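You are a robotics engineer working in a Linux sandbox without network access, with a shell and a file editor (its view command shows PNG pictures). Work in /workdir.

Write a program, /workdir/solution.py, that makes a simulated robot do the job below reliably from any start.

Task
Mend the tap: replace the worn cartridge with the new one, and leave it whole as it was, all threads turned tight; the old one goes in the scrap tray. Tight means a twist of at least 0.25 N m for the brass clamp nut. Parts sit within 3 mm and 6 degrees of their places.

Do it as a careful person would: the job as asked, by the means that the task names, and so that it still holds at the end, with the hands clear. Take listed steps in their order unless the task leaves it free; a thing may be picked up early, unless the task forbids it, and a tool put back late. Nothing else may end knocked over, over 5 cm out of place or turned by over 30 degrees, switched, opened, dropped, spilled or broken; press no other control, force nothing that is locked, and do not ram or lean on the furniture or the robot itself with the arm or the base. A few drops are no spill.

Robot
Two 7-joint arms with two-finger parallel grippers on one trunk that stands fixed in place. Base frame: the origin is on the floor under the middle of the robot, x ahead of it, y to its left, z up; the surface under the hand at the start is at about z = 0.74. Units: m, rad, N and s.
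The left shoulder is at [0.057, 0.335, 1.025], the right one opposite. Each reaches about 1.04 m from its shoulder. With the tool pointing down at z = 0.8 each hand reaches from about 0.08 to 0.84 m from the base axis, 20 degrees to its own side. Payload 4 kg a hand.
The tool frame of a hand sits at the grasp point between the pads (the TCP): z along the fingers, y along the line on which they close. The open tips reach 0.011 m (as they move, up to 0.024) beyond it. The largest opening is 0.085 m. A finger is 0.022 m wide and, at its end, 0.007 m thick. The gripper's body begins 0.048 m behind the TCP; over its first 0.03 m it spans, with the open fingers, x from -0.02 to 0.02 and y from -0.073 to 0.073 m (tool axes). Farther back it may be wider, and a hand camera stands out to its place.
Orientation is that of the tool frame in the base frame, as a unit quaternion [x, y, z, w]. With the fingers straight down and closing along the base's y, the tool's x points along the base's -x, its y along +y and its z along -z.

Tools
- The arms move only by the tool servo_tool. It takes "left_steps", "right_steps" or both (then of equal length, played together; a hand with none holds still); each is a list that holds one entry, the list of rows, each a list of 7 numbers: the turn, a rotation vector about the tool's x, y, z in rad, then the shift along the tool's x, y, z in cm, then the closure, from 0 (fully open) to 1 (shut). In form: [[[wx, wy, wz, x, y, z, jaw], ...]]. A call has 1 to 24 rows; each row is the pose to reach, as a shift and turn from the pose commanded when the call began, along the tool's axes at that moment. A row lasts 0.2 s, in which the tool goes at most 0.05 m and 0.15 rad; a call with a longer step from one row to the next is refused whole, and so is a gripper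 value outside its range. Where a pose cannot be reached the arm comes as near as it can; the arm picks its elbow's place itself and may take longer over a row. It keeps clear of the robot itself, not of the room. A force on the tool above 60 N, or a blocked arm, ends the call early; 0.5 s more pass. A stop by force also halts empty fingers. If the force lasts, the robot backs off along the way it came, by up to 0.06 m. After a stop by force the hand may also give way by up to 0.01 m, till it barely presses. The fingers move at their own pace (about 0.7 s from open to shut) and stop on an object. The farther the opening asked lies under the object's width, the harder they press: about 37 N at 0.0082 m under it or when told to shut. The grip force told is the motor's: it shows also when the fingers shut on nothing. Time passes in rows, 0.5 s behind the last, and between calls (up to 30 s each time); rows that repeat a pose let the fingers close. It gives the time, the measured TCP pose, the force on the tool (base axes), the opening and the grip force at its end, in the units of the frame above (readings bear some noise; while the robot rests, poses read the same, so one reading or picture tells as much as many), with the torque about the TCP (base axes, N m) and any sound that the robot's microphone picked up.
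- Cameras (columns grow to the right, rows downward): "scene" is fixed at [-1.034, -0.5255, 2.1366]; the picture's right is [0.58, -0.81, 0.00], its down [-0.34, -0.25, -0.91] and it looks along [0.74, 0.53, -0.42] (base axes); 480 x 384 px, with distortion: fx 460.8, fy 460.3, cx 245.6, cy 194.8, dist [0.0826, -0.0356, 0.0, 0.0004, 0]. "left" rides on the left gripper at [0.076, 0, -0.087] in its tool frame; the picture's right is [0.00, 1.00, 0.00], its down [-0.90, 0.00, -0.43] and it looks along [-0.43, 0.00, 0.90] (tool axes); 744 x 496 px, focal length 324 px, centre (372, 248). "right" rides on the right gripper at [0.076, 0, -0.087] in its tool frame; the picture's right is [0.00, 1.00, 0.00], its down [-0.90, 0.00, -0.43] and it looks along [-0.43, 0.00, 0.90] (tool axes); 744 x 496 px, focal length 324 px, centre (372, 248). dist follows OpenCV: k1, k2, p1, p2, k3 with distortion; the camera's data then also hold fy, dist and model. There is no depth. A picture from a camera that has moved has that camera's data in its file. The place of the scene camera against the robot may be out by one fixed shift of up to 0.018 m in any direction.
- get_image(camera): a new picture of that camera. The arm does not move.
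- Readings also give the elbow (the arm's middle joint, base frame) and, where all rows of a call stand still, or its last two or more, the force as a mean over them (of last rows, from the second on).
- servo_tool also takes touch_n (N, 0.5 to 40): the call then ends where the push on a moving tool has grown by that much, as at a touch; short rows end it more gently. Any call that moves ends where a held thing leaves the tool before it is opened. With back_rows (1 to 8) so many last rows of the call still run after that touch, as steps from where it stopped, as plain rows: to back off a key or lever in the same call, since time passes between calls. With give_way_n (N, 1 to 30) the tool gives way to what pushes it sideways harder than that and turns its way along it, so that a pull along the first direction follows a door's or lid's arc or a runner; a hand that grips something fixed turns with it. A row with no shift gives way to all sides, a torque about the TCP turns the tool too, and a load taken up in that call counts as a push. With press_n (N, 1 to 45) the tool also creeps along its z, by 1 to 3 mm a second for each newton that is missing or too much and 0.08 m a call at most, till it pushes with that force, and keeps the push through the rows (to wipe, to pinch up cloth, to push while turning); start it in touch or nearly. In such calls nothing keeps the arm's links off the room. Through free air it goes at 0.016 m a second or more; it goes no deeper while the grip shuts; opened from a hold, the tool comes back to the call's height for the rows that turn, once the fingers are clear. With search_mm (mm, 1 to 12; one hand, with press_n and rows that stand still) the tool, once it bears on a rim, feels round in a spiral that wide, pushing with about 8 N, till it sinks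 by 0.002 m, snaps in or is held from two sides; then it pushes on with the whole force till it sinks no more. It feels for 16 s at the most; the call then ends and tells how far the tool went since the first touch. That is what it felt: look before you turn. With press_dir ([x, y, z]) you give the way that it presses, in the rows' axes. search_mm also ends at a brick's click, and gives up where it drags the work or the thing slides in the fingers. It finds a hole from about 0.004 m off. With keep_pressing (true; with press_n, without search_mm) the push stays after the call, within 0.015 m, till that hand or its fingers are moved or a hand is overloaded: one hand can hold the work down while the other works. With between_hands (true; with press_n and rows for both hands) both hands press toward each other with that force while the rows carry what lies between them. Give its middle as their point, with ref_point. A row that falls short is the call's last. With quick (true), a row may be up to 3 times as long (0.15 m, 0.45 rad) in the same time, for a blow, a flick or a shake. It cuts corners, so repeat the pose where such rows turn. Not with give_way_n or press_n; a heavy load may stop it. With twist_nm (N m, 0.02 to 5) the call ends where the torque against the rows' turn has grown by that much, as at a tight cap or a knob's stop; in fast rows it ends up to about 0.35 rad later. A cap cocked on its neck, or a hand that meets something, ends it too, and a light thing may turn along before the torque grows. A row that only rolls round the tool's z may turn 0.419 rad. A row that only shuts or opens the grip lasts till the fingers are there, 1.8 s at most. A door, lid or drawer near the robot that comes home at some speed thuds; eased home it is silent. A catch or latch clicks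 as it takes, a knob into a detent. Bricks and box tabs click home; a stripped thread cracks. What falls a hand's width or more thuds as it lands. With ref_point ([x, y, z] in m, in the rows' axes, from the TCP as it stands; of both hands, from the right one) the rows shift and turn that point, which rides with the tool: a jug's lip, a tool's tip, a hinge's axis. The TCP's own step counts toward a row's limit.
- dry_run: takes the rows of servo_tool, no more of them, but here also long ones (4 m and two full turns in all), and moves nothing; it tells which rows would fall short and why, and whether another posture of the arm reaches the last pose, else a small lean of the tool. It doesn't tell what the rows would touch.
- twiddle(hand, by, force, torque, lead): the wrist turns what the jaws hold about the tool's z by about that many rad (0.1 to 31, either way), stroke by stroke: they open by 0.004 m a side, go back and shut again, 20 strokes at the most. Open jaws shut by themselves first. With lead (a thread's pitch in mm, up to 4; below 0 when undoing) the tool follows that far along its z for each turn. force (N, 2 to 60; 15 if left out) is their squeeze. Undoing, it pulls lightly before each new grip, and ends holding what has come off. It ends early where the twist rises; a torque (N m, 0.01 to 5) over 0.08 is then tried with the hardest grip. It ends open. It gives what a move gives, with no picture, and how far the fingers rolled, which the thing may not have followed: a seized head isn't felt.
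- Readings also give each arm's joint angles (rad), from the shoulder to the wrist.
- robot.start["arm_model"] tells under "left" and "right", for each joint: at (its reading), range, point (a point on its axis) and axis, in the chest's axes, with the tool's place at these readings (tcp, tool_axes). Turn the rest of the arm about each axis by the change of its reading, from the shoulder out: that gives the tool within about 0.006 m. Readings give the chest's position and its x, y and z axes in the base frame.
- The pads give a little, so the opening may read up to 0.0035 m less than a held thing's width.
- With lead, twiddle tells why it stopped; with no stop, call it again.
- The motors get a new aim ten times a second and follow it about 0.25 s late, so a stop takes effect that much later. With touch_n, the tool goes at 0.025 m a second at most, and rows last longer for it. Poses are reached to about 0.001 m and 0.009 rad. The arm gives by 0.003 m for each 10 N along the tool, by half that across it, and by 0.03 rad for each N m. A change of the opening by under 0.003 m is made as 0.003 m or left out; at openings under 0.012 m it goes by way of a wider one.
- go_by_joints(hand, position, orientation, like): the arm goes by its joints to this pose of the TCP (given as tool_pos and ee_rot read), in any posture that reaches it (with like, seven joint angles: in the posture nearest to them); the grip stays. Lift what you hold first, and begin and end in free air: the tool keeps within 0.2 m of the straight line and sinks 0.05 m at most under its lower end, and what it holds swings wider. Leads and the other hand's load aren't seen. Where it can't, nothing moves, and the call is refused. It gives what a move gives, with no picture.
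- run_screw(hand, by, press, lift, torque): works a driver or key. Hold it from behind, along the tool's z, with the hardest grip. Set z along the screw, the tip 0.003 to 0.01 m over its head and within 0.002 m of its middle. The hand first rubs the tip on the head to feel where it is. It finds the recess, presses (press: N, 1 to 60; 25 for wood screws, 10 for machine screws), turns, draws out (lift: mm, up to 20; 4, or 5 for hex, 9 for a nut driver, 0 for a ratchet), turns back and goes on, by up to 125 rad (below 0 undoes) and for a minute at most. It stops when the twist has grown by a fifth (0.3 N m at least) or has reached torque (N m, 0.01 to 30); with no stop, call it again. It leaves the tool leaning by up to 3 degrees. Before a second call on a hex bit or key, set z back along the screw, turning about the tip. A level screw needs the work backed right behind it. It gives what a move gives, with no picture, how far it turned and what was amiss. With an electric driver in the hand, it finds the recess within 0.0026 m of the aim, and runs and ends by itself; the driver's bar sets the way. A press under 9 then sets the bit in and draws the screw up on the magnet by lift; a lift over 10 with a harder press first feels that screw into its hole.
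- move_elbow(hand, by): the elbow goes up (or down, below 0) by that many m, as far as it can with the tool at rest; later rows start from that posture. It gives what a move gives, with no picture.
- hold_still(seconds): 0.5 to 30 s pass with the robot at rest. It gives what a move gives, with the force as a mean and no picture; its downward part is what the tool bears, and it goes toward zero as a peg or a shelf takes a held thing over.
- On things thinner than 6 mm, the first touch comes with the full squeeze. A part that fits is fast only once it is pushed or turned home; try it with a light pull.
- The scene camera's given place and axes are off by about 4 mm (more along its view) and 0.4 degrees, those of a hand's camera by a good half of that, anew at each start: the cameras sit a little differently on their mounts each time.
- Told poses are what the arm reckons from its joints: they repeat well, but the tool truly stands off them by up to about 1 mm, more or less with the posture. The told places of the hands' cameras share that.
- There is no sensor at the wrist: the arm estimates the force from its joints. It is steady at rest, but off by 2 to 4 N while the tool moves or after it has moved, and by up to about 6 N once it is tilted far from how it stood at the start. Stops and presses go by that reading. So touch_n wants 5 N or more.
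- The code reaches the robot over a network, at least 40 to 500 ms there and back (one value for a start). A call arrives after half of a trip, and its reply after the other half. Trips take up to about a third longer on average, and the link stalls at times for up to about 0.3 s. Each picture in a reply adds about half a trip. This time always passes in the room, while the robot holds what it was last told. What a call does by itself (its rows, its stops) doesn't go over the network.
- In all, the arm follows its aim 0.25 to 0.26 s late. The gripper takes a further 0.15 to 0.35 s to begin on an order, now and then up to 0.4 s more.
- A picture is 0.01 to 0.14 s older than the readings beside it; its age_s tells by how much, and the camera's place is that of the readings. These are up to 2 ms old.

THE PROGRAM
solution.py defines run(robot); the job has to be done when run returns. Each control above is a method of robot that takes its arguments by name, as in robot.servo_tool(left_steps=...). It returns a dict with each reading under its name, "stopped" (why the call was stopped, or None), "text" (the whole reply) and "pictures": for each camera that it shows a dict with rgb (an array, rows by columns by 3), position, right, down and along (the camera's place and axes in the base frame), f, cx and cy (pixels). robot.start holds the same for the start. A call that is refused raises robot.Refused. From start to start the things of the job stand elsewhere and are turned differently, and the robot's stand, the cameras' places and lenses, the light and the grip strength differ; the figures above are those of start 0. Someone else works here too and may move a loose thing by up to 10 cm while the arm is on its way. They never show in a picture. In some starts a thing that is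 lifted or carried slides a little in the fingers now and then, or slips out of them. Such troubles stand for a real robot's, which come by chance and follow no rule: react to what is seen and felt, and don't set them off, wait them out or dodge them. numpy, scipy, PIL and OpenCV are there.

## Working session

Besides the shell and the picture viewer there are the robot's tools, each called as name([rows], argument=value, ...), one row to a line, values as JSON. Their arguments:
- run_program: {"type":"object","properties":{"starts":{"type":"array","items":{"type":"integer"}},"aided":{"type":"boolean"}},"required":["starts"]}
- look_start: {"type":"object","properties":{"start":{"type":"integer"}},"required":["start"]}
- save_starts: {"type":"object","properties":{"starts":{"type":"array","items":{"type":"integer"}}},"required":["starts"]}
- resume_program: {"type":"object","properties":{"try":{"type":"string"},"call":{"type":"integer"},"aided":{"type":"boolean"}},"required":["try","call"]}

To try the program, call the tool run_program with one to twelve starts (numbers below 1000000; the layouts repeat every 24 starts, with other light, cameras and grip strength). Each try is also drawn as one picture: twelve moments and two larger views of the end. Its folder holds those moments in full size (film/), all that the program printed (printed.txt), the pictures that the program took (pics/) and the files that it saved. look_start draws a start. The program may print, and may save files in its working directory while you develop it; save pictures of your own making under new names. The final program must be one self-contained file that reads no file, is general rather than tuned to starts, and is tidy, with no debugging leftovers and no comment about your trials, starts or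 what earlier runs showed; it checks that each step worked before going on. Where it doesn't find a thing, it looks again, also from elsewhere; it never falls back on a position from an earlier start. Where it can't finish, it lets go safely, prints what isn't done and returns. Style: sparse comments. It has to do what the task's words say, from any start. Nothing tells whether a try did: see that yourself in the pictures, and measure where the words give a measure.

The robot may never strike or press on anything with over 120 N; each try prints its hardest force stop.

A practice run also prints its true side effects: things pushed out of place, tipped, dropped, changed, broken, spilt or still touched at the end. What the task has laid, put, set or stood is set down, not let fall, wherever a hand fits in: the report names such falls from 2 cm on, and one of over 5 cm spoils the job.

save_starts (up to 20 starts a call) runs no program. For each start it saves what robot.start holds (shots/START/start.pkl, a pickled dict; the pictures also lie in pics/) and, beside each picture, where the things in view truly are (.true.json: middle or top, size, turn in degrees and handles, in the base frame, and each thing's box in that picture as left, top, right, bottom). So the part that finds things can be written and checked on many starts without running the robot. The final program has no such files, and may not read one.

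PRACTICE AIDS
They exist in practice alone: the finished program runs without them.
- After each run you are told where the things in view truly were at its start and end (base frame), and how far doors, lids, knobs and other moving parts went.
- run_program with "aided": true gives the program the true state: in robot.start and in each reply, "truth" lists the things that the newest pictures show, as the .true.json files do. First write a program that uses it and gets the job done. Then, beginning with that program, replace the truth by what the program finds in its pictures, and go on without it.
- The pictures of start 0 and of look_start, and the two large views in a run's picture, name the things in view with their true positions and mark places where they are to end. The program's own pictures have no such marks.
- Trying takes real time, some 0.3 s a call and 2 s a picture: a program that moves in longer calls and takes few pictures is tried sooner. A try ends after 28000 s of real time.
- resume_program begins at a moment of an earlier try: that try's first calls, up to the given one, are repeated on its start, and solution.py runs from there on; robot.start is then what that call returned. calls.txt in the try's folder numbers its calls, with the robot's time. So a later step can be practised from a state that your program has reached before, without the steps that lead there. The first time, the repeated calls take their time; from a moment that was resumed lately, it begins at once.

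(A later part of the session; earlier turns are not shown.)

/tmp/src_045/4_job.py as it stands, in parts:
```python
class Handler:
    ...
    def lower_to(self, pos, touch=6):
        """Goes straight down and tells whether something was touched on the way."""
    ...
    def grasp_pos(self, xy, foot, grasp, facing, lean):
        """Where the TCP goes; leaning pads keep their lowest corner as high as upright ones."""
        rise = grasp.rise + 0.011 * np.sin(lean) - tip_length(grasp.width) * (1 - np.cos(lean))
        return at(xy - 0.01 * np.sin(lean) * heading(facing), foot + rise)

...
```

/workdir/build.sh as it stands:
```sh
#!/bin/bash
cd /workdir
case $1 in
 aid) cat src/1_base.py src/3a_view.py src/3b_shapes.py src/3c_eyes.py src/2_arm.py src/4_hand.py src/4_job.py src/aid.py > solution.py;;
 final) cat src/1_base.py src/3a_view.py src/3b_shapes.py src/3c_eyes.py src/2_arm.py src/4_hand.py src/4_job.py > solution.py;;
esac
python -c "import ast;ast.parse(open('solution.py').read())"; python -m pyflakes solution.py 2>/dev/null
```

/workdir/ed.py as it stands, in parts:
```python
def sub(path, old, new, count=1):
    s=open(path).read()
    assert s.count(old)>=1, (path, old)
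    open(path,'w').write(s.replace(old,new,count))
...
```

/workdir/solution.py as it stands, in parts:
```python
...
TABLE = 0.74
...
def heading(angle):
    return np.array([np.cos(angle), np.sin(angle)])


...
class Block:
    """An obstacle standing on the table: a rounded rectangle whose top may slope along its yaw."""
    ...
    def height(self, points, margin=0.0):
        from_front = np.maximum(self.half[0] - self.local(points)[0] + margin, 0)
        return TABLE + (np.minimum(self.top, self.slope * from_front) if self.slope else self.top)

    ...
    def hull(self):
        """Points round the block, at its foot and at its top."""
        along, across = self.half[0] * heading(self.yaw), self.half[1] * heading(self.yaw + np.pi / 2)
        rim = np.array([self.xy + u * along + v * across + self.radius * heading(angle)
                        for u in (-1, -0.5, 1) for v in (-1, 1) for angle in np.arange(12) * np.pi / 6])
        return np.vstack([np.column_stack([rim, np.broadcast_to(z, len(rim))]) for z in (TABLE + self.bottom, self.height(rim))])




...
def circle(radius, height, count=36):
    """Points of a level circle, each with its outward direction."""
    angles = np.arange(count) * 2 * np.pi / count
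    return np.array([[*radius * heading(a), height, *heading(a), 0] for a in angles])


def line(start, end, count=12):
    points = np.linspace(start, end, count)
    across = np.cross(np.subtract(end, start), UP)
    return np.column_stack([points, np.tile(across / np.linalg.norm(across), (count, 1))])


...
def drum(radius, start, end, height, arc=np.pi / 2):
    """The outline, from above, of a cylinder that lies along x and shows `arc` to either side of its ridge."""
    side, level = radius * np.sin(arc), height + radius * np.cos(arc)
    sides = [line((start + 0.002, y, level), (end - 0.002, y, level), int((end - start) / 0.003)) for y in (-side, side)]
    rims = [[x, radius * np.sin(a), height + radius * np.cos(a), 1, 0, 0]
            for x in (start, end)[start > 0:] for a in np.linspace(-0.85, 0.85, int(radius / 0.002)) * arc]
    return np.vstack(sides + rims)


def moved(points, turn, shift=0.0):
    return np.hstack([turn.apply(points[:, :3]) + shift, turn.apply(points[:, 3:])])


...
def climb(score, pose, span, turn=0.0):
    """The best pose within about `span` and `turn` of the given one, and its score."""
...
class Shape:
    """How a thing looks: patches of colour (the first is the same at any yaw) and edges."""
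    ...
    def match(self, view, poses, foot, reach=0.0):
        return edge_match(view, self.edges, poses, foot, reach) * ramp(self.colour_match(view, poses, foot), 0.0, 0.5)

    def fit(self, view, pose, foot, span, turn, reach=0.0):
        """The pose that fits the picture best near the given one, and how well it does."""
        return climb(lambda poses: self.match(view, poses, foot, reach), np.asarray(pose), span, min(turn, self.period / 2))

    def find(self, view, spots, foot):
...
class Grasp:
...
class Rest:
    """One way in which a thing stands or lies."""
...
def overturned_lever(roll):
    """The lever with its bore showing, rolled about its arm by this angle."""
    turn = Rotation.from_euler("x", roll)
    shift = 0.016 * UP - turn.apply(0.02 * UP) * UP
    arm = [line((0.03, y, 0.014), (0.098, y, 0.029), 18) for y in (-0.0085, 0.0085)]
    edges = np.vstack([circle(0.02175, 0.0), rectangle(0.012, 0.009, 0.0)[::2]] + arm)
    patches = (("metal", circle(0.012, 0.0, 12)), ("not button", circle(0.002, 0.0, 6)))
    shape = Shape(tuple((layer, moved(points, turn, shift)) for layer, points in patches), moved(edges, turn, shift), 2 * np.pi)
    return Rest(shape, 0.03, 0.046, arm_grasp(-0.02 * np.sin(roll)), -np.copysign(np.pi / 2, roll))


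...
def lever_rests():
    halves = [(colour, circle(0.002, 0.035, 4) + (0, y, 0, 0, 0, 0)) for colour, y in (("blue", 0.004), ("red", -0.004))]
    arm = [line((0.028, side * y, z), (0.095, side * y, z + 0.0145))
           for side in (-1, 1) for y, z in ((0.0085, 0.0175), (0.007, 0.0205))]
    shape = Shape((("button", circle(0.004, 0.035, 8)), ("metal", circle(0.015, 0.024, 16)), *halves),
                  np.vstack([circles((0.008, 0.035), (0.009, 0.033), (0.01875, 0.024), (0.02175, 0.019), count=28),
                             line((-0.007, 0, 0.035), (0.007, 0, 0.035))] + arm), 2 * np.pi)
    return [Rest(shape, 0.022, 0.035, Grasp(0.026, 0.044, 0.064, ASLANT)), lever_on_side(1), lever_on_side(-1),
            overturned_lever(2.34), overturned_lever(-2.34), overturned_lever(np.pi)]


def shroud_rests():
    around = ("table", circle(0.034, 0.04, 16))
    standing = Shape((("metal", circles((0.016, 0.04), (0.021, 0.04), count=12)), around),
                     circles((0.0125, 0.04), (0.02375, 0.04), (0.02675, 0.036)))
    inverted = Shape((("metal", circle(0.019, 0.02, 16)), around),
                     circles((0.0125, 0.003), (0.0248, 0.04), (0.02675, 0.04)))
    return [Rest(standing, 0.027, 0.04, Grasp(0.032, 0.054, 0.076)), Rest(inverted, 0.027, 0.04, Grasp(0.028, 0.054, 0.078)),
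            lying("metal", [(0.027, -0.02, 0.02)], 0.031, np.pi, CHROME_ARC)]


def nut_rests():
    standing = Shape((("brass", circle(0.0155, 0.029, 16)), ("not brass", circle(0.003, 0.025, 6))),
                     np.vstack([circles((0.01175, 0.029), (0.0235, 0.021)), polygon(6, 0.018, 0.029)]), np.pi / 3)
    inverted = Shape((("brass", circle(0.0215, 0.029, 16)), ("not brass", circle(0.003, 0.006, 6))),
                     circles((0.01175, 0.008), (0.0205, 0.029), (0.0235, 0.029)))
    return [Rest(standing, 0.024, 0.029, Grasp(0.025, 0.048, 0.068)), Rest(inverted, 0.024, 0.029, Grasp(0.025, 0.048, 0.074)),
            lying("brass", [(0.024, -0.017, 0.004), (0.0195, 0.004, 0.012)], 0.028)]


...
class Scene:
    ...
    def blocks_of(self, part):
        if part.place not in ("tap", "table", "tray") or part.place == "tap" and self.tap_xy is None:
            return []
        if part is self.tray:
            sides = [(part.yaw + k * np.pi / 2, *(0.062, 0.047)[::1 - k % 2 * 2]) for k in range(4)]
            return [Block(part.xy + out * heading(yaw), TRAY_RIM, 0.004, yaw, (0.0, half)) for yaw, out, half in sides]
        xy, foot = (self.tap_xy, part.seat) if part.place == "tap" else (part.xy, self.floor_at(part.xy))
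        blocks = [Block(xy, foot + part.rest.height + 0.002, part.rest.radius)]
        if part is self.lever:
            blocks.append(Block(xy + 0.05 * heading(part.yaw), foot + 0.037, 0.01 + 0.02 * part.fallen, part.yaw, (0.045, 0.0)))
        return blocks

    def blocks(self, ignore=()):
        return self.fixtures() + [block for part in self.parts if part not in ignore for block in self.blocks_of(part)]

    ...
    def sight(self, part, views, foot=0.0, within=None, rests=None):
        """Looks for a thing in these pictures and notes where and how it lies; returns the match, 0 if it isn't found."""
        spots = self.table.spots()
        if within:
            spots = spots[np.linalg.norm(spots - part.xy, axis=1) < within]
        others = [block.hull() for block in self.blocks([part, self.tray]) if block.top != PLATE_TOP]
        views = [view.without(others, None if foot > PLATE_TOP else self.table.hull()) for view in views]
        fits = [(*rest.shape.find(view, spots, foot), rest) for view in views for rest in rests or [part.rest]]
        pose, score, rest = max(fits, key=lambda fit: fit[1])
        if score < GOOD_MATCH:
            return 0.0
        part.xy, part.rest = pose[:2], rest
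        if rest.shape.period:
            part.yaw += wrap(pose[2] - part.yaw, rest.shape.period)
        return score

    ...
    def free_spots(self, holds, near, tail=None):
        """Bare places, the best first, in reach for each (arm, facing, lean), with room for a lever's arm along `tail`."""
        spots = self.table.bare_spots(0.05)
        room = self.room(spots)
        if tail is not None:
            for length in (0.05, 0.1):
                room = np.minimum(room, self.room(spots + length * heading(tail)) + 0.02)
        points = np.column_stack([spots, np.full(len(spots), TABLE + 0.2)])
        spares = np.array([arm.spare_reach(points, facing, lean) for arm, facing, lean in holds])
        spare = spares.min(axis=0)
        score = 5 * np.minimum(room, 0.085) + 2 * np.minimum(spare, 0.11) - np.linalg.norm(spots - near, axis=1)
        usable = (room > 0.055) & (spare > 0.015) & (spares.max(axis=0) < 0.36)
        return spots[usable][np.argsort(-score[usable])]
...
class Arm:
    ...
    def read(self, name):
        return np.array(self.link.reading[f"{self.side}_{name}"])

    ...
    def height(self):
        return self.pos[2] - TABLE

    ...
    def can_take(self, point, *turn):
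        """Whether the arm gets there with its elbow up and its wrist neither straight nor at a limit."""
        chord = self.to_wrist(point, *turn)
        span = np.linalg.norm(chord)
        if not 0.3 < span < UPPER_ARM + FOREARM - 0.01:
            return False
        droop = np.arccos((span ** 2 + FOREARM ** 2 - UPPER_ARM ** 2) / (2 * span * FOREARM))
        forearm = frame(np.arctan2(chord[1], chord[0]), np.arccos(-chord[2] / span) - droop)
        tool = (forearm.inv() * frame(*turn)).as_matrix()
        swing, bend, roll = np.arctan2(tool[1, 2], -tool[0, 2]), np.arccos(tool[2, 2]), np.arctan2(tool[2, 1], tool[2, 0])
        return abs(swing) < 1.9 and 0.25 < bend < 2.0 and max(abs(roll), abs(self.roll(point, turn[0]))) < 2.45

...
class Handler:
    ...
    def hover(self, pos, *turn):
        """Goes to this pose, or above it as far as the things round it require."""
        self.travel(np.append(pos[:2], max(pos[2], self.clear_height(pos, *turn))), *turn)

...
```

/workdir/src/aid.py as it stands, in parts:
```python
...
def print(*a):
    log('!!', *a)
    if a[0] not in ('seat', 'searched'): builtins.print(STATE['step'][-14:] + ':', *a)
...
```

```bash
cd /workdir && sed -n 780,1140p solution.py
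```

```text
        self.link = Link(robot)
        self.arms = [Arm(self.link, side) for side in ("left", "right")]
        self.scene = Scene()
        self.grasp = None

    @property
    def held(self):
        return self.arm.loaded

    def holding(self):
        return self.arm.read("grasp_force") > 8 and self.arm.width > 0.004

    def expect_no_stop(self, stop):
        if self.held and not self.holding():
            part, self.arm.loaded = self.held, None
            part.place, part.xy = "unknown", self.arm.pos[:2]
            raise Failure(f"the {part.name} left the fingers")
        if stop:
            raise Failure(stop)

    def outline(self, turn, opening):
        """The hand and what it holds, as offsets from the TCP."""
        points = frame(*turn).apply(hand_points(opening))
        if self.held:
            part, foot = self.held, -self.grasp.rise - 0.008
            along = heading(turn[0] + part.yaw - part.facing)
            rim = [np.append(part.rest.radius * heading(a), foot) for a in np.arange(8) * np.pi / 4]
            if part is self.scene.lever:
                rim += [np.append(r * along, foot + 0.01) for r in (0.04, 0.07, 0.1)]
            points = np.vstack([points, rim - np.append(self.grasp.offset[0] * along, 0)])
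        return points

    def hand_room(self, pos, turn, opening, ignore=None):
        """How near the hand comes to other things on its way down to this pose."""
        points = pos + self.outline(turn, opening)
        points = np.vstack([points + rise * UP for rise in (0.0, 0.015, 0.03, 0.045)])
        floor = self.scene.floor_at(pos[:2])
        return min(block.gap(points).min() for block in self.scene.blocks([ignore]) if block.top != floor)

    def clear_height(self, pos, *turn, floor=0.015):
        """The lowest height of the TCP at which the hand passes over everything at this place."""
        offsets = self.outline(turn, self.arm.opening)
        points = pos + offsets
        lowest = np.full(len(points), TABLE + floor)
        for block in self.scene.blocks():
            near = block.distance(points) < 0.025
            lowest[near] = np.maximum(lowest, block.height(points, 0.02) + 0.008)[near]
        return (lowest - offsets[:, 2]).max()

    def route(self, pos, facing, lean=0.0, bank=0.0):
        """Poses that lead up, over whatever is in the way and down to the given one."""
        arm = self.arm
        turn = (arm.azimuth(pos) + arm.roll(pos, facing), lean, bank)
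        floor = 0.08 if np.linalg.norm((pos - arm.aim)[:2]) > 0.03 else 0.015
        across = [(arm.aim, *arm.turn)] + arm.path(pos, *turn, step=0.03, turn=0.12)
        heights = np.array([max(pose[0][2], self.clear_height(*pose, floor=floor)) for pose in across])
        heights = np.minimum(np.maximum.accumulate(heights), np.maximum.accumulate(heights[::-1])[::-1])
        for k in range(1, len(heights)):
            heights[k] = max(heights[k], heights[k - 1] - 0.03)
            heights[-k - 1] = max(heights[-k - 1], heights[-k] - 0.03)
        across = [(np.append(pose[0][:2], z), *pose[1:]) for pose, z in zip(across, heights)]
        rise = [(p, *arm.turn) for p in steps_between(arm.aim, across[0][0])]
        sink = [(p, *turn) for p in steps_between(across[-1][0], pos)]
        return rise + across[1:] + sink

    def travel(self, pos, *turn):
        arm = self.arm
        stop = arm.play(self.route(pos, *turn))
        if arm.wrist_flipped and not self.held and (stop or not arm.lean):
            self.untangle()
            stop = arm.play(self.route(pos, *turn))
        self.expect_no_stop(stop)
        arm.trust_measurement(0.3)
        arm.keep_elbow_up()

    def hover(self, pos, *turn):
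        """Goes to this pose, or above it as far as the things round it require."""
        self.travel(np.append(pos[:2], max(pos[2], self.clear_height(pos, *turn))), *turn)

    def overview(self):
        self.arm.unwind(at([0.55, np.copysign(0.2, self.arm.shoulder[1])], 0.46), 0.0, 0.44)

    def untangle(self):
        """A leaning hand can leave the wrist flipped over; it is turned back high above the table."""
        arm = self.arm
        arm.ease_wrist()
        high = at([0.45, np.copysign(0.3, arm.shoulder[1])], 0.46)
        self.expect_no_stop(arm.play(self.route(high, arm.azimuth(high) + np.sign(arm.wrist_roll))))
        self.overview()

    def withdraw(self):
        if self.held:
            raise Failure(f"the {self.held.name} is still in the hand")
        self.arm.opening = FULL_OPENING
        self.travel(at([0.38, np.copysign(0.42, self.arm.shoulder[1])], 0.42), 0.0)

    def use(self, arm):
        if arm is not self.arm:
            self.withdraw()
            self.arm = arm

    def lower_to(self, pos, touch=6):
        """Goes straight down and tells whether something was touched on the way."""
        arm = self.arm
        stop = arm.move(pos, step=0.02, touch_n=touch)
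        touched = bool(stop) and "force on the tool changed" in stop
        self.expect_no_stop(None if touched else stop)
        if touched:
            arm.aim = np.append(pos[:2], arm.pos[2])
            arm.command = (arm.aim, frame(*arm.turn))
        return touched

    def lift(self, distance, step=0.02):
        self.expect_no_stop(self.arm.move(self.arm.aim + distance * UP, step=step))

    def lookouts(self, near, height):
        """Pictures from above: first round `near`, then all over the table."""
        arms = sorted(self.arms, key=lambda arm: arm is not self.arm)
        places = [(self.arm, near + shift) for shift in ((0, 0), (0, 0.14), (0, -0.14), (-0.14, 0))]
        places += [(arm, np.array([x, y * np.sign(arm.shoulder[1])]))
                   for arm in arms[:1 if self.held else 2] for x, y in ((0.66, 0.08), (0.66, 0.36), (0.46, 0.36), (0.46, 0.08))]
        for arm, xy in places:
            if arm.can_take(at(xy, height), arm.azimuth(xy), 0.44):
                self.use(arm)
                if not self.held:
                    arm.opening = FULL_OPENING
                self.hover(at(xy, height), arm.azimuth(xy), 0.44)
                yield arm.look()

    def search(self, part, views, foot=0.0, height=0.3):
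        """Finds a thing in these pictures or else from other places."""
        if not self.scene.sight(part, views, foot):
            near = np.array([0.55, 0.0]) if part.xy is None else part.xy
            if not any(self.scene.sight(part, [view], foot) for view in self.lookouts(near, height)):
                raise Failure(f"the {part.name} is not to be seen")

    def look_from_above(self, xy):
        """A picture from straight above this place, or None if no hand gets there."""
        for aside in (0.0, 1.5, -1.5):
            for lean in sorted(LEANS, key=lambda lean: abs(lean - 0.3)):
                for arm in sorted(self.arms, key=lambda arm: arm is not self.arm):
                    facing = arm.azimuth(xy) + aside
                    pos = at(xy, 0.23) - frame(facing, lean).apply(CAMERA)
                    if arm.can_take(pos + 0.06 * UP, facing, lean):
                        self.use(arm)
                        arm.opening = FULL_OPENING
                        self.hover(pos, facing, lean)
                        return arm.look()
        return None

    def confirm(self, part, needed):
        """Looks at a part from close above, if need be also from the sides, until it is clear how it lies."""
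        scene, misses = self.scene, 0
        for shift in ((0, 0), (0, 0), (0, 0.09), (0, -0.09), (-0.09, 0), (0.09, 0)):
            expected, view = part.xy, self.look_from_above(part.xy + shift)
            if view:
                scene.note_missing(view)
                match = scene.sight(part, [view], scene.floor_at(expected), rests=part.rests)
                if match >= needed and np.linalg.norm(part.xy - expected) < 0.03:
                    return True
                misses += not match
                if misses > 3:
                    break
        return False

    def locate(self, part):
        """Finds a part that has been dropped, moved or tipped over."""
        near, part.place = part.xy, "unknown"
        for needed in (SURE_MATCH if part in (self.scene.lever, self.scene.shroud) else GOOD_MATCH, GOOD_MATCH):
            part.xy = near
            if self.confirm(part, needed) or any(
                    self.scene.sight(part, [view], rests=part.rests) and self.confirm(part, needed)
                    for view in self.lookouts(near, 0.3)):
                part.place = "table"
                return
        part.xy = near
        raise Failure(f"the {part.name} is not to be seen")

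    def find_missing(self):
        for part in 2 * self.scene.parts:
            if part.place == "unknown" and part.xy is not None:
                self.locate(part)

    def grasp_pos(self, xy, foot, grasp, facing, lean=0.0, bank=0.0):
        """Where the TCP goes; leaning pads keep their lowest corner as high as upright ones."""
        rise = grasp.rise + 0.011 * abs(np.sin(lean)) - tip_length(grasp.width) * (1 - np.cos(lean))
        return at(xy - TCP_TO_PINCH * frame(facing, lean, bank).apply(UP)[:2], foot + rise)

    def pick_pos(self, part, grasp, *turn):
        return self.grasp_pos(part.grip_point(grasp), self.scene.floor_at(part.xy), grasp, *turn)

    def hover_rise(self, part, grasp):
        return max(part.rest.height + 0.035 - grasp.rise, 0.03)

    def plan_grasp(self, arm, part, grasp, leans=(0.0,), suits=lambda facing: True, margin=0.004):
        """The best facing and lean for taking a part off the table, or None."""
        facings = part.yaw + np.array(grasp.turns) if grasp.turns else arm.azimuth(part.xy) + np.arange(-5, 6) * 0.4
        options = []
        for facing in filter(suits, facings):
            if any(abs(wrap(facing - other, np.pi)) < 0.2 for other in part.blocked):
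                continue
            askew = abs(wrap(facing - part.yaw, np.pi / 2)) * bool(grasp.turns)
            cost = 0.0002 * abs(arm.roll(part.xy, facing)) + (0.03 if part.fallen else 0.003) * askew
            # A fallen part is taken with the tips swung back, so that they can swing far forward.
            wanted = -LEANS[-1] * np.cos(part.righting_direction(facing) - facing) * part.fallen
            for lean in leans:
                pos = self.pick_pos(part, grasp, facing, lean)
                if arm.can_take(pos, facing, lean) and arm.can_take(pos + 0.08 * UP, facing, max(lean, 0)):
                    room = self.hand_room(pos, (facing, lean), grasp.opening, part)
                    if room > margin:
                        options.append((min(room, 0.015) - cost - 0.02 * abs(lean - wanted), facing, lean))
        return max(options)[1:] if options else None

    def close_on(self, part, grasp):
        arm = self.arm
        soft = part is self.scene.ring
        if soft:
            arm.set_opening(grasp.width + 0.002)
        arm.set_opening(max(grasp.width - (0.009 if soft else 0.014), 0.0))
        if not self.holding():
            arm.move(rest=3)
        width = arm.width
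        if not self.holding() or abs(width - grasp.width) > grasp.slack:
            arm.set_opening(grasp.opening)
            raise Failure(f"the fingers closed to {width * 1000:.0f} mm, not on the {part.name}")
        arm.loaded, self.grasp, part.facing, part.lean = part, grasp, arm.facing, arm.lean

    def let_go(self):
        self.arm.loaded = None
        self.arm.set_opening(self.grasp.opening)

    def take_aim(self, part, grasp):
        """Centres the hand over a part by a close look; tells whether the planned grasp is still good."""
        arm = self.arm
        pose, score = part.rest.shape.fit(arm.look(), [*part.xy, part.yaw], self.scene.floor_at(part.xy), 0.012, 0.8)
        if score < GOOD_MATCH:
            part.place = "unknown"
            raise Failure(f"the {part.name} is not where it was")
        turned, moved_by = wrap(pose[2] - part.yaw, np.pi / 2) * bool(grasp.turns), np.linalg.norm(pose[:2] - part.xy)
        part.xy, part.yaw, turn = pose[:2], pose[2], (arm.facing + turned, arm.lean)
        pos = self.pick_pos(part, grasp, *turn)
        if abs(turned) > 0.2 or moved_by > 0.002 and self.hand_room(pos, turn, grasp.opening, part) < 0.003:
            return False
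        self.expect_no_stop(arm.move(np.append(pos[:2], arm.aim[2]), turn[0]))
        return True

    def pick(self, arm, part, grasp, facing, lean):
        """Takes a part off the table, unless a close look shows that it needs another plan."""
        self.use(arm)
        arm.opening = grasp.opening
        above = self.pick_pos(part, grasp, facing, lean) + self.hover_rise(part, grasp) * UP
        if part.fallen or lean < 0:
            self.hover(above, facing, lean)
        else:
            self.travel(above, facing, lean)
            if not self.take_aim(part, grasp):
                return
        arm.settle()
        pos, part.place = self.pick_pos(part, grasp, *arm.turn), "unknown"
        self.lower_to(pos - 0.008 * UP * (part is self.scene.ring), touch=6 if part is self.scene.ring else 8)
        if arm.pos[2] > pos[2] + 0.005:
            part.blocked.append(arm.facing)
            raise Failure(f"the fingers came down on something beside the {part.name}")
        self.close_on(part, grasp)
        if part.fallen and grasp.turns:
            part.yaw += wrap(arm.facing - part.yaw, np.pi)
        part.place, part.blocked = "hand", []
        self.lift(0.025)

    def look_down_on(self, xy, facing, lean):
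        """Brings the held part to where it doesn't hide a place, and looks what has changed there."""
        self.hover(self.grasp_pos(xy - 0.13 * np.sin(lean) * heading(facing), 0.125, self.grasp, facing, lean), facing, lean)
        self.scene.watch(self.arm.look())

    def set_down(self, xy, *turn):
        arm, part = self.arm, self.held
        pos = self.grasp_pos(xy, self.scene.floor_at(xy), self.grasp, *turn)
        self.travel(pos + 0.065 * UP, *turn)
        self.lower_to(pos - (0.003 if part.fallen else 0.015) * UP)
        if arm.pos[2] - pos[2] > 0.02:
            self.scene.table.strike_out(xy)
            raise Failure(f"something is in the way of the {part.name}")
        part.xy, part.place = xy, "table"
        part.yaw += arm.facing - part.facing
        self.let_go()
        if part.fallen:
            if part.rest.top is None:
                part.yaw = part.righting_direction(arm.facing)
            self.expect_no_stop(arm.move(arm.aim - 0.06 * arm.rot.apply(UP), step=0.008))
        else:
            self.lift(self.hover_rise(part, self.grasp))

    def ways_down(self, xy):
        """Turns of the hand in which it can set the held part down here; a fallen part is tipped toward upright."""
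        arm, part = self.arm, self.held
        azimuth, pos = arm.azimuth(xy), at(xy, self.grasp.rise)
        if part.lean >= 0 and not part.fallen:
            choices = [[(azimuth, part.lean)]] * int(arm.spare_reach(at(xy, 0.2), azimuth, part.lean) > 0.015)
        else:
            offset = part.facing - part.righting_direction(part.facing)
            choices = [[tipped(side + offset, side, angle) for angle in (TIPPING_ANGLE, 0.0, -TIPPING_ANGLE)]
                       if part.fallen else [(side, part.lean), (side, 0.0)] for side in azimuth + np.array([1.4, -1.4])]
            choices = [turns for turns in choices
                       if all(arm.can_take(pos + rise * UP, *turn) for turn in turns for rise in (0.0, 0.13))]
        return [turns[0] for turns in choices
                if all(self.hand_room(pos, turn, self.grasp.opening) > 0.015 for turn in turns)]

    def park(self, near, receiver):
        """Sets the held part down on a free place from which `receiver` can take it."""
        arm, part, scene = self.arm, self.held, self.scene
        facing, lean = arm.azimuth(near), max(part.lean, 0) * (not part.fallen)
        tail = facing + part.yaw - part.facing if part is scene.lever else None
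        for _ in range(4):
            spots = scene.free_spots([(arm, facing, lean), (receiver, 0.0, 0.0)], near, tail)
            xy, turn = next(((xy, turn) for xy in spots for turn in self.ways_down(xy)), (None, None))
            if xy is None:
                break
            self.look_down_on(xy, turn[0], lean)
            if scene.room(xy) > 0.05 and self.ways_down(xy):
                return self.set_down(xy, *turn)
        raise Failure(f"there is no place for the {part.name}")

    def plan_shift(self, part, receiver):
        """Any way of taking a part, as (arm, grasp, facing, lean); a tight one only if there is no other."""
        wide = BARREL if part.rest.grasp in (NECK, STEM) else part.rest.grasp
        narrow = replace(wide, opening=(wide.width + wide.opening) / 2)
        for grasp, margin in ((wide, 0.004), (narrow, 0.002), (narrow, -0.004)):
            for arm in sorted(self.arms, key=lambda arm: arm is not receiver):
                plan = self.plan_grasp(arm, part, grasp, np.union1d(LEANS, np.negative(LEANS)), margin=margin)
                if plan:
                    return arm, grasp, *plan
        return None

    def shift(self, part, receiver):
        """Moves a part that `receiver` can't take as it is, or else its neighbour, to a better place."""
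        loose = [other for other in self.scene.parts if other.place == "table" and other.rest.grasp]
        for other in sorted(loose, key=lambda other: np.linalg.norm(other.xy - part.xy)):
            plan = np.linalg.norm(other.xy - part.xy) < 0.12 and self.plan_shift(other, receiver)
            if plan:
                arm, grasp, facing, lean = plan
                self.pick(arm, other, grasp, facing, lean)
                return self.held and self.park(other.xy, arm if other.fallen else receiver)
        part.place, part.blocked = "unknown", []
        raise Failure(f"the {part.name} is out of reach")

    def fetch(self, arm, part, lean=0.0, suits=lambda facing: True):
        for _ in range(8):
            if part.fallen:
                self.locate(part)
            self.find_missing()
            plan = not part.fallen and self.plan_grasp(arm, part, part.rest.grasp, (lean,), suits)
            if plan:
                self.pick(arm, part, part.rest.grasp, *plan)
            else:
                self.shift(part, arm)
            if self.held:
                return
        raise Failure(f"the {part.name} can't be gripped")

class Job(Handler):
```

```bash
cd /workdir && sed -n 1140,1530p solution.py
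```

```text
class Job(Handler):
    """The work at the tap. Every step starts from the state that it finds, so it can be tried again."""

    def __init__(self, robot):
        super().__init__(robot)
        self.start_views = [arm.view(robot.start) for arm in self.arms]
        self.worker = self.tap_facing = None
        self.tap_rise = 0.0

    def survey(self):
        scene, views = self.scene, list(self.start_views)
        for self.arm in self.arms:
            self.arm.move(at(self.arm.aim, 0.46))
            self.overview()
            views.append(self.arm.look())
        scene.table = TableMap(views)
        scene.leaflet = scene.table.find_leaflet(views)
        scene.tap_xy = None
        self.search(scene.lever, views, scene.lever.seat, 0.46)
        scene.tap_xy, scene.tap_yaw = scene.lever.xy, scene.lever.yaw
        self.worker = max(self.arms, key=lambda arm: arm.spare_reach(self.on_tap(0.2)))
        for self.arm in sorted(self.arms, key=lambda arm: arm is self.worker):
            if self.arm is not self.worker:
                self.withdraw()
        for part in (scene.tray, scene.new):
            self.search(part, views)
            part.place = "table"

    def measure_tap(self):
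        """Views from three sides tell the tap's axis apart from the error in the camera's place."""
        scene, lever, arm = self.scene, self.scene.lever, self.worker
        self.use(arm)
        arm.camera_error, rows, seen = np.zeros(3), [], []
        for turn in (-1.5, 1.5, 0.0, -0.8, 0.8):
            azimuth = arm.azimuth(scene.tap_xy)
            self.tap_facing = azimuth + wrap(scene.tap_yaw - azimuth, np.pi)
            view = self.look_at_tap(azimuth + turn if turn else self.tap_facing)
            pose, score = lever.rest.shape.fit(view, [*scene.tap_xy, scene.tap_yaw], lever.seat, 0.012, 0.6)
            if score > GOOD_MATCH:
                scene.tap_xy, scene.tap_yaw = pose[:2], pose[2]
                rows.append(np.hstack([np.eye(2), arm.rot.as_matrix()[:2, :2]]))
                seen.append(pose[:2])
            if len(seen) == 3:
                break
        else:
            raise Failure("the lever is not to be seen on the tap")
        solution, residual = np.linalg.lstsq(np.vstack(rows), np.hstack(seen), rcond=None)[:2]
        if residual[0] > 0.002 ** 2:
            raise Failure("the views of the tap don't agree")
        scene.tap_xy, arm.camera_error[:2] = solution[:2], solution[2:]
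        self.tap_facing += wrap(scene.tap_yaw - self.tap_facing, np.pi)
        lever.yaw = scene.tap_yaw

    def on_tap(self, height):
        return at(self.scene.tap_xy, height + self.tap_rise)

    def look_at_tap(self, facing):
        self.arm.opening = FULL_OPENING
        self.travel(self.on_tap(0.215), facing)
        return self.arm.look()

    def height_on_tap(self, part):
        """How high the part's foot is in the tap, going by a picture; None if it isn't there."""
        self.use(self.worker)
        shape = part.rests[0].shape
        yaws = self.scene.tap_yaw + np.arange(0, shape.period + 0.01, 0.02)
        poses = np.column_stack([np.tile(self.scene.tap_xy, (len(yaws), 1)), yaws])
        feet = part.seat + np.arange(-0.004, 0.035, 0.0005)
        for turn in (0.0, 0.9, -0.9):
            view = self.look_at_tap(self.tap_facing + turn)
            scores = np.array([shape.match(view, poses, foot) for foot in feet])
            if scores.max() > 0.8 * GOOD_MATCH:
                row, column = np.unravel_index(scores.argmax(), scores.shape)
                part.yaw, part.rest = yaws[column], part.rests[0]
                return feet[row]
        return None

    def locate(self, part):
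        if np.linalg.norm(part.xy - self.scene.tap_xy) < 0.04 and self.height_on_tap(part):
            part.place = "tap"
        else:
            super().locate(part)

    def recover(self):
        """Empties the hand safely, clears the work and finds what is missing."""
        arm = self.arm
        if self.held and self.held.place == "tap":
            self.let_go()
        if not self.held:
            arm.set_opening(max(arm.opening, self.grasp.opening if self.grasp else FULL_OPENING))
        arm.ease_wrist()
        if arm.height < 0.25:
            self.lift(0.05, step=0.01)
        if self.held:
            self.park(arm.pos[:2], arm)
        self.find_missing()

    def over_tap(self, facing, lean=0.0, opening=None):
        below = self.grasp.rise + 0.008 if self.held else tip_length(0.012)
        pos = self.on_tap(self.scene.tap_top() + below + 0.009)
        self.travel(pos - np.append(0.01 * np.sin(lean) * heading(facing), 0), facing, lean)
        if opening is not None:
            self.arm.set_opening(opening)
        self.arm.settle()

    def grip_on_tap(self, part, facing, lean=0.0):
        foot = self.height_on_tap(part)
        if foot is None:
            part.place, part.xy = "unknown", self.scene.tap_xy
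            raise Failure(f"the {part.name} is not to be seen on the tap")
        foot = part.seat if foot < part.seat + 0.0035 else foot
        if part is self.scene.lever:
            askew = wrap(part.yaw - facing, np.pi)
            facing += askew - np.clip(askew, -0.3, 0.3)
        self.over_tap(facing, lean, part.rest.grasp.opening)
        if self.lower_to(self.grasp_pos(self.scene.tap_xy, foot + self.tap_rise, part.rest.grasp, facing, lean), touch=8):
            raise Failure(f"the fingers came down on the {part.name}")
        self.close_on(part, part.rest.grasp)

    def draw_out(self, part):
        top = BODY_TOP if part in (self.scene.worn, self.scene.new) else STEM_TOP
        self.lift(top + part.rest.grasp.rise + 0.02 - self.arm.height, step=0.008)
        if self.arm.push < -8:
            raise Failure(f"the {part.name} did not come off")
        part.place = "hand"

    def touch_top(self, part):
        """Rests the finger tips on a part in the tap and returns how far it stands above its seat."""
        height, opening = part.ledge
        level = self.on_tap(part.seat + height + tip_length(opening))
        if self.arm.opening != opening:
            self.over_tap(self.tap_facing, opening=opening)
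        if not self.lower_to(level - 0.012 * UP):
            raise Failure(f"the finger tips did not find the {part.name}")
        return self.arm.pos[2] - level[2]

    def feel_tap_height(self):
        self.tap_rise += self.touch_top(self.scene.worn)
        self.lift(0.015)

    def turn_nut(self, angle, bias):
        """Turns the gripped nut (counter-clockwise above 0) along its thread, pulling or pushing by `bias`."""
        arm = self.arm
        start, facing = arm.aim, arm.facing
        turns = np.linspace(0, angle, int(np.ceil(abs(angle) / 0.14)) + 1)[1:]
        self.expect_no_stop(arm.play([(start + (bias + THREAD_LEAD * t) * UP, facing + t, 0.0, 0.0) for t in turns]))

    def regrip_nut(self, facing, angle_up):
        """Takes a new grip on the nut, which is turned up from its seat by this angle."""
        arm, nut = self.arm, self.scene.nut
        arm.move(np.append(arm.aim[:2], arm.pos[2]))
        arm.loaded = None
        arm.set_opening(0.06)
        arm.move(self.on_tap(nut.seat + THREAD_LEAD * np.clip(angle_up, 0, THREAD_ANGLE) + nut.rest.grasp.rise))
        arm.move(facing=facing, turn=0.3)
        arm.keep_elbow_up()
        self.close_on(nut, nut.rest.grasp)

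    def unscrew(self, start, stroke):
        arm = self.arm
        angle_up = (arm.aim[2] - self.on_tap(self.scene.nut.seat + self.grasp.rise)[2]) / THREAD_LEAD
        for count in range(1, 14):
            low = arm.pos[2]
            self.turn_nut(stroke, 0.003)
            if arm.pos[2] - low > THREAD_LEAD * stroke + 0.0013:
                self.lift(0.004, step=0.004)
                if arm.pos[2] - low > 0.005:
                    return
            self.regrip_nut(start, angle_up + stroke * count)
        raise Failure("the nut did not come loose")

    def pull_off(self, part):
        arm = self.worker
        azimuth = arm.azimuth(self.scene.tap_xy)
        if part is self.scene.nut:
            stroke = 2.75
            start = azimuth - stroke / 2
            self.grip_on_tap(part, start)
            self.unscrew(start, stroke)
        elif part is self.scene.ring:
            self.grip_on_tap(part, self.tap_facing)
        else:
            # Far out the shoulder has little pull to spare; a leaning hand and a low elbow relieve it.
            reach = np.linalg.norm(self.scene.tap_xy - arm.shoulder[:2])
            self.grip_on_tap(part, azimuth, np.arcsin(np.clip((reach - 0.45) / WRIST_TO_TCP, 0, 0.68)))
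            self.link.call("move_elbow", hand=arm.side, by=1.23 - arm.read("elbow")[2])
        self.draw_out(part)
        arm.keep_elbow_up()

    def take_off(self, part):
        if part.place == "tap":
            self.pull_off(part)
            self.park(self.scene.tap_xy, self.worker)

    def fetch(self, arm, part, lean=0.0, suits=lambda facing: True):
        self.take_off(part)
        super().fetch(arm, part, lean, suits)

    def reaches_tray(self, arm, lean):
        xy = self.scene.tray.xy
        return arm.spare_reach(at(xy, 0.2), arm.azimuth(xy), lean) > 0.015

    def carry_to_tray(self, part):
        tray = self.scene.tray
        ways = [(arm, lean) for lean in LEANS for arm in self.arms if self.reaches_tray(arm, lean)]
        if not ways:
            raise Failure("the scrap tray is out of reach")
        if part.place == "tap":
            self.pull_off(part)
            if not self.reaches_tray(self.arm, part.lean):
                self.park(tray.xy, ways[0][0])
        if part.place == "table":
            self.fetch(ways[0][0], part, ways[0][1])
        self.look_down_on(tray.xy, self.arm.azimuth(tray.xy), part.lean)
        self.search(tray, [self.arm.look()])
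        self.set_down(tray.xy, self.arm.azimuth(tray.xy), part.lean)

    def scrap_worn(self):
        worn = self.scene.worn
        if not self.scene.in_tray(worn):
            self.carry_to_tray(worn)
            self.locate(self.scene.tray)
            self.locate(worn)
        if not self.scene.in_tray(worn):
            raise Failure("the worn cartridge is not in the tray")
        worn.place = "tray"

    def slide_on(self, part, facing, free_to):
        """Lowers the held part onto the tap until it is within `free_to` of its seat."""
        arm = self.arm
        self.over_tap(facing)
        seated = self.on_tap(part.seat + self.grasp.rise)
        self.lower_to(seated - 0.006 * UP, touch=7)
        if arm.pos[2] - seated[2] > free_to:
            arm.move(rest=2, press_n=8, search_mm=5)
            self.expect_no_stop(None)
        if arm.pos[2] - seated[2] > free_to:
            raise Failure(f"the {part.name} stopped {(arm.pos[2] - seated[2]) * 1000:.0f} mm short of its seat")
        part.place = "tap"
        part.yaw += arm.facing - part.facing

    def facing_as_before(self, part, limit):
        """The facing, within `limit` of the wrist's middle, in which the held part is turned as it was in the tap."""
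        tap_xy, facing = self.scene.tap_xy, part.facing + self.scene.tap_yaw - part.yaw
        return self.arm.azimuth(tap_xy) + np.clip(self.arm.roll(tap_xy, facing), -limit, limit)

    def release_on_tap(self):
        self.arm.move(np.append(self.arm.aim[:2], self.arm.pos[2]))
        self.let_go()

    def press(self, limit):
        """Pushes down step by step until a snap is heard or the force reaches the limit."""
        arm = self.arm
        arm.sounds = ""
        for _ in range(14):
            if "snap" in arm.sounds or arm.push > limit:
                break
            arm.move(arm.aim - 0.004 * UP, step=0.002, rest=2)

    def expect_seated(self, part):
        self.arm.move(np.append(self.scene.tap_xy, self.arm.pos[2] + 0.008), step=0.01)
        excess = self.touch_top(part)
        self.lift(0.01, step=0.01)
        if abs(excess) > 0.0018:
            raise Failure(f"the {part.name} is not on its seat")

    def press_home(self, part, force):
        """The pads would slip along a part, so it is pushed home with the finger tips."""
        self.release_on_tap()
        self.touch_top(part)
        self.press(force)
        self.expect_seated(part)

    def fit_cartridge(self):
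        arm, new = self.worker, self.scene.new
        self.fetch(arm, new)
        # The slot in the foot runs along the stem's long side and has to meet the rib in the bore.
        facing = self.tap_facing
        if arm.width > STEM.width:
            facing -= np.copysign(np.pi / 2, arm.roll(self.scene.tap_xy, facing))
        self.slide_on(new, facing, 0.028)
        self.press(24)
        self.press_home(new, 26)

    def fit_ring(self):
        ring = self.scene.ring
        self.fetch(self.worker, ring)
        self.slide_on(ring, self.facing_as_before(ring, 1.0), 0.008)
        self.press_home(ring, 10)

    def tighten(self):
        """Turns on until the pads slip on the knurl; returns the twist that the nut then bears."""
        arm, twists = self.arm, []
        for _ in range(16):
            self.expect_no_stop(arm.move(facing=arm.facing - 0.1, rest=2))
            twists.append(arm.twist)
        self.release_on_tap()
        return np.mean(sorted(twists)[-3:]) - arm.twist

    def fit_nut(self):
        arm, nut, stroke = self.worker, self.scene.nut, 2.62
        self.fetch(arm, nut)
        start = arm.azimuth(self.scene.tap_xy) + stroke / 2
        self.slide_on(nut, start, THREAD_LEAD * THREAD_ANGLE + 0.005)
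        for count in range(7):
            self.regrip_nut(start, THREAD_ANGLE - stroke * count)
            self.turn_nut(-stroke, -0.0005 if count else -0.002)
        for _ in range(4):
            self.regrip_nut(start, 0.0)
            twist = self.tighten()
            if twist > 0.35:
                self.touch_top(nut)
                return self.expect_seated(nut)
        raise Failure("the nut did not get tight")

    def snap_home(self, part):
        self.press_home(part, 48)
        if "snap" not in self.arm.sounds:
            raise Failure(f"the {part.name} did not snap home")

    def fit_shroud(self):
        shroud = self.scene.shroud
        self.fetch(self.worker, shroud)
        self.slide_on(shroud, self.facing_as_before(shroud, 1.0), 0.008)
        self.snap_home(shroud)

    def fit_lever(self):
        scene, lever = self.scene, self.scene.lever
        self.fetch(self.worker, lever,
                   suits=lambda facing: abs(self.worker.roll(scene.tap_xy, facing + scene.tap_yaw - lever.yaw)) < 2.0)
        self.slide_on(lever, self.facing_as_before(lever, 2.4), 0.008)
        self.snap_home(lever)
        if self.height_on_tap(lever) is None or abs(wrap(lever.yaw - scene.tap_yaw)) > np.radians(5):
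            raise Failure("the lever does not point along the spout")

    def steps(self):
        scene = self.scene
        return [("find the tap, the tray and the new cartridge", self.survey),
                ("measure the tap", self.measure_tap),
                ("take off the lever", lambda: self.take_off(scene.lever)),
                ("feel the tap's height", self.feel_tap_height),
                ("take off the shroud", lambda: self.take_off(scene.shroud)),
                ("unscrew the nut", lambda: self.take_off(scene.nut)),
                ("take off the ring", lambda: self.take_off(scene.ring)),
                ("put the worn cartridge in the tray", self.scrap_worn),
                ("fit the new cartridge", self.fit_cartridge),
                ("fit the ring", self.fit_ring),
                ("screw on the nut and tighten it", self.fit_nut),
                ("fit the shroud", self.fit_shroud),
                ("fit the lever", self.fit_lever),
                ("withdraw the hand", self.withdraw)]

    def attempt(self, step, tries=8):
        """Returns what kept the step from working, or None."""
        reason = None
        for _ in range(tries):
            try:
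                if reason:
                    print(f"Trying again: {reason}.")
                    self.recover()
                step()
                return None
            except (Failure, self.link.robot.Refused) as trouble:
                reason = str(trouble) or "a move was refused"
        return reason

    def give_up(self):
        for part in self.scene.parts:
            if part.place == "unknown":
                part.place = "lost"
        self.attempt(self.withdraw)


def run(robot):
    job = Job(robot)
    steps = job.steps()
    for index, (name, step) in enumerate(steps):
        reason = job.attempt(step)
        if reason:
            print(f"Could not {name}: {reason}.")
            print("Not done: " + "; ".join(name for name, _ in steps[index:]) + ".")
            job.give_up()
            return
    print("The cartridge is replaced and the tap is whole.")
```

```bash
cd /workdir && cp -r src keep/src_050pre && cat ed.py && cat > /tmp/e.py <<'EOF'
from ed import *
sub(B,'''        return np.vstack([np.column_stack([rim, np.broadcast_to(z, len(rim))]) for z in (TABLE + self.bottom, self.height(rim))])''',
'''        levels = (TABLE + self.bottom, self.height(rim))
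        return np.vstack([np.column_stack([rim, np.broadcast_to(z, len(rim))]) for z in levels])''')
sub(A,'''        swing, bend, roll = np.arctan2(tool[1, 2], -tool[0, 2]), np.arccos(tool[2, 2]), np.arctan2(tool[2, 1], tool[2, 0])
''','''        swing, roll = np.arctan2(tool[1, 2], -tool[0, 2]), np.arctan2(tool[2, 1], tool[2, 0])
        bend = np.arccos(tool[2, 2])
''')
sub(V,'''    sides = [line((start + 0.002, y, level), (end - 0.002, y, level), int((end - start) / 0.003)) for y in (-side, side)]
''','''    count = int((end - start) / 0.003)
    sides = [line((start + 0.002, y, level), (end - 0.002, y, level), count) for y in (-side, side)]
''')
sub(S,'''        return climb(lambda poses: self.match(view, poses, foot, reach), np.asarray(pose), span, min(turn, self.period / 2))
''','''        turn = min(turn, self.period / 2)
        return climb(lambda poses: self.match(view, poses, foot, reach), np.asarray(pose), span, turn)
''')
sub(S,'''    shape = Shape(tuple((layer, moved(points, turn, shift)) for layer, points in patches), moved(edges, turn, shift), 2 * np.pi)
''','''    shape = Shape(tuple((layer, moved(points, turn, shift)) for layer, points in patches),
                  moved(edges, turn, shift), 2 * np.pi)
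''')
sub(S,'''    halves = [(colour, circle(0.002, 0.035, 4) + (0, y, 0, 0, 0, 0)) for colour, y in (("blue", 0.004), ("red", -0.004))]
''','''    halves = [(colour, circle(0.002, 0.035, 4) + (0, y, 0, 0, 0, 0))
              for colour, y in (("blue", 0.004), ("red", -0.004))]
''')
sub(S,'''    return [Rest(standing, 0.027, 0.04, Grasp(0.032, 0.054, 0.076)), Rest(inverted, 0.027, 0.04, Grasp(0.028, 0.054, 0.078)),
''','''    return [Rest(standing, 0.027, 0.04, Grasp(0.032, 0.054, 0.076)),
            Rest(inverted, 0.027, 0.04, Grasp(0.028, 0.054, 0.078)),
''')
sub(S,'''    return [Rest(standing, 0.024, 0.029, Grasp(0.025, 0.048, 0.068)), Rest(inverted, 0.024, 0.029, Grasp(0.025, 0.048, 0.074)),
''','''    return [Rest(standing, 0.024, 0.029, Grasp(0.025, 0.048, 0.068)),
            Rest(inverted, 0.024, 0.029, Grasp(0.025, 0.048, 0.074)),
''')
sub(Y,'''            blocks.append(Block(xy + 0.05 * heading(part.yaw), foot + 0.037, 0.01 + 0.02 * part.fallen, part.yaw, (0.045, 0.0)))
''','''            middle = xy + 0.05 * heading(part.yaw)
            blocks.append(Block(middle, foot + 0.037, 0.01 + 0.02 * part.fallen, part.yaw, (0.045, 0.0)))
''')
sub(Y,'''"""Looks for a thing in these pictures and notes where and how it lies; returns the match, 0 if it isn't found."""''',
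'''"""Looks for a thing in these pictures and notes where and how it lies; returns the match, or 0."""''')
sub(Y,'''"""Bare places, the best first, in reach for each (arm, facing, lean), with room for a lever's arm along `tail`."""''',
'''"""Bare places in reach for each (arm, facing, lean), best first, with room for a lever along `tail`."""''')
sub(H,'''        places += [(arm, np.array([x, y * np.sign(arm.shoulder[1])]))
                   for arm in arms[:1 if self.held else 2] for x, y in ((0.66, 0.08), (0.66, 0.36), (0.46, 0.36), (0.46, 0.08))]
''','''        places += [(arm, np.array([x, y * np.sign(arm.shoulder[1])])) for arm in arms[:1 if self.held else 2]
                   for x, y in ((0.66, 0.08), (0.66, 0.36), (0.46, 0.36), (0.46, 0.08))]
''')
sub(H,'''        self.hover(self.grasp_pos(xy - 0.13 * np.sin(lean) * heading(facing), 0.125, self.grasp, facing, lean), facing, lean)
''','''        behind = xy - 0.13 * np.sin(lean) * heading(facing)
        self.hover(self.grasp_pos(behind, 0.125, self.grasp, facing, lean), facing, lean)
''')
sub(J,'''        if self.lower_to(self.grasp_pos(self.scene.tap_xy, foot + self.tap_rise, part.rest.grasp, facing, lean), touch=8):
''','''        pos = self.grasp_pos(self.scene.tap_xy, foot + self.tap_rise, part.rest.grasp, facing, lean)
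        if self.lower_to(pos, touch=8):
''')
import glob
for f in glob.glob('src/[1-4]*.py'):
    t=open(f).read().strip('\n')+'\n'
    if not f.endswith('4_job.py'): t+='\n\n'
    open(f,'w').write(t)
EOF
PYTHONPATH=/workdir python /tmp/e.py && ./build.sh final && awk 'length>120' solution.py; python -m pycodestyle --max-line-length=120 solution.py 2>&1 | head; awk 'NF==0{n++; if(n==3) print "3 blanks at " NR; next}{n=0}' solution.py; grep -n -B3 '^class \|^def ' solution.py | grep -v '^--' | awk -F'[-:]' '{print}' | head -0; wc -l solution.py
```

```text
def sub(path, old, new, count=1):
    s=open(path).read()
    assert s.count(old)>=1, (path, old)
    open(path,'w').write(s.replace(old,new,count))
A='src/2_arm.py'; J='src/4_job.py'; B='src/1_base.py'; D='src/aid.py'; S='src/3b_shapes.py'; Y='src/3c_eyes.py'; V='src/3a_view.py'
H='src/4_hand.py'
python3.13: No module named pycodestyle
1533 solution.py
```

```bash
cd /workdir && python - <<'EOF'
L=open('solution.py').read().split('\n')
for i,l in enumerate(L):
    if (l.startswith(('class ','def ','@')) and not L[i-1].startswith('@')) and not (L[i-1]=='' and L[i-2]=='' and L[i-3]!=''):
        print(i+1,l)
EOF
cp solution.py keep/solution_final_050.py; cp -r src keep/src_050
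```

```text
(no output)
```

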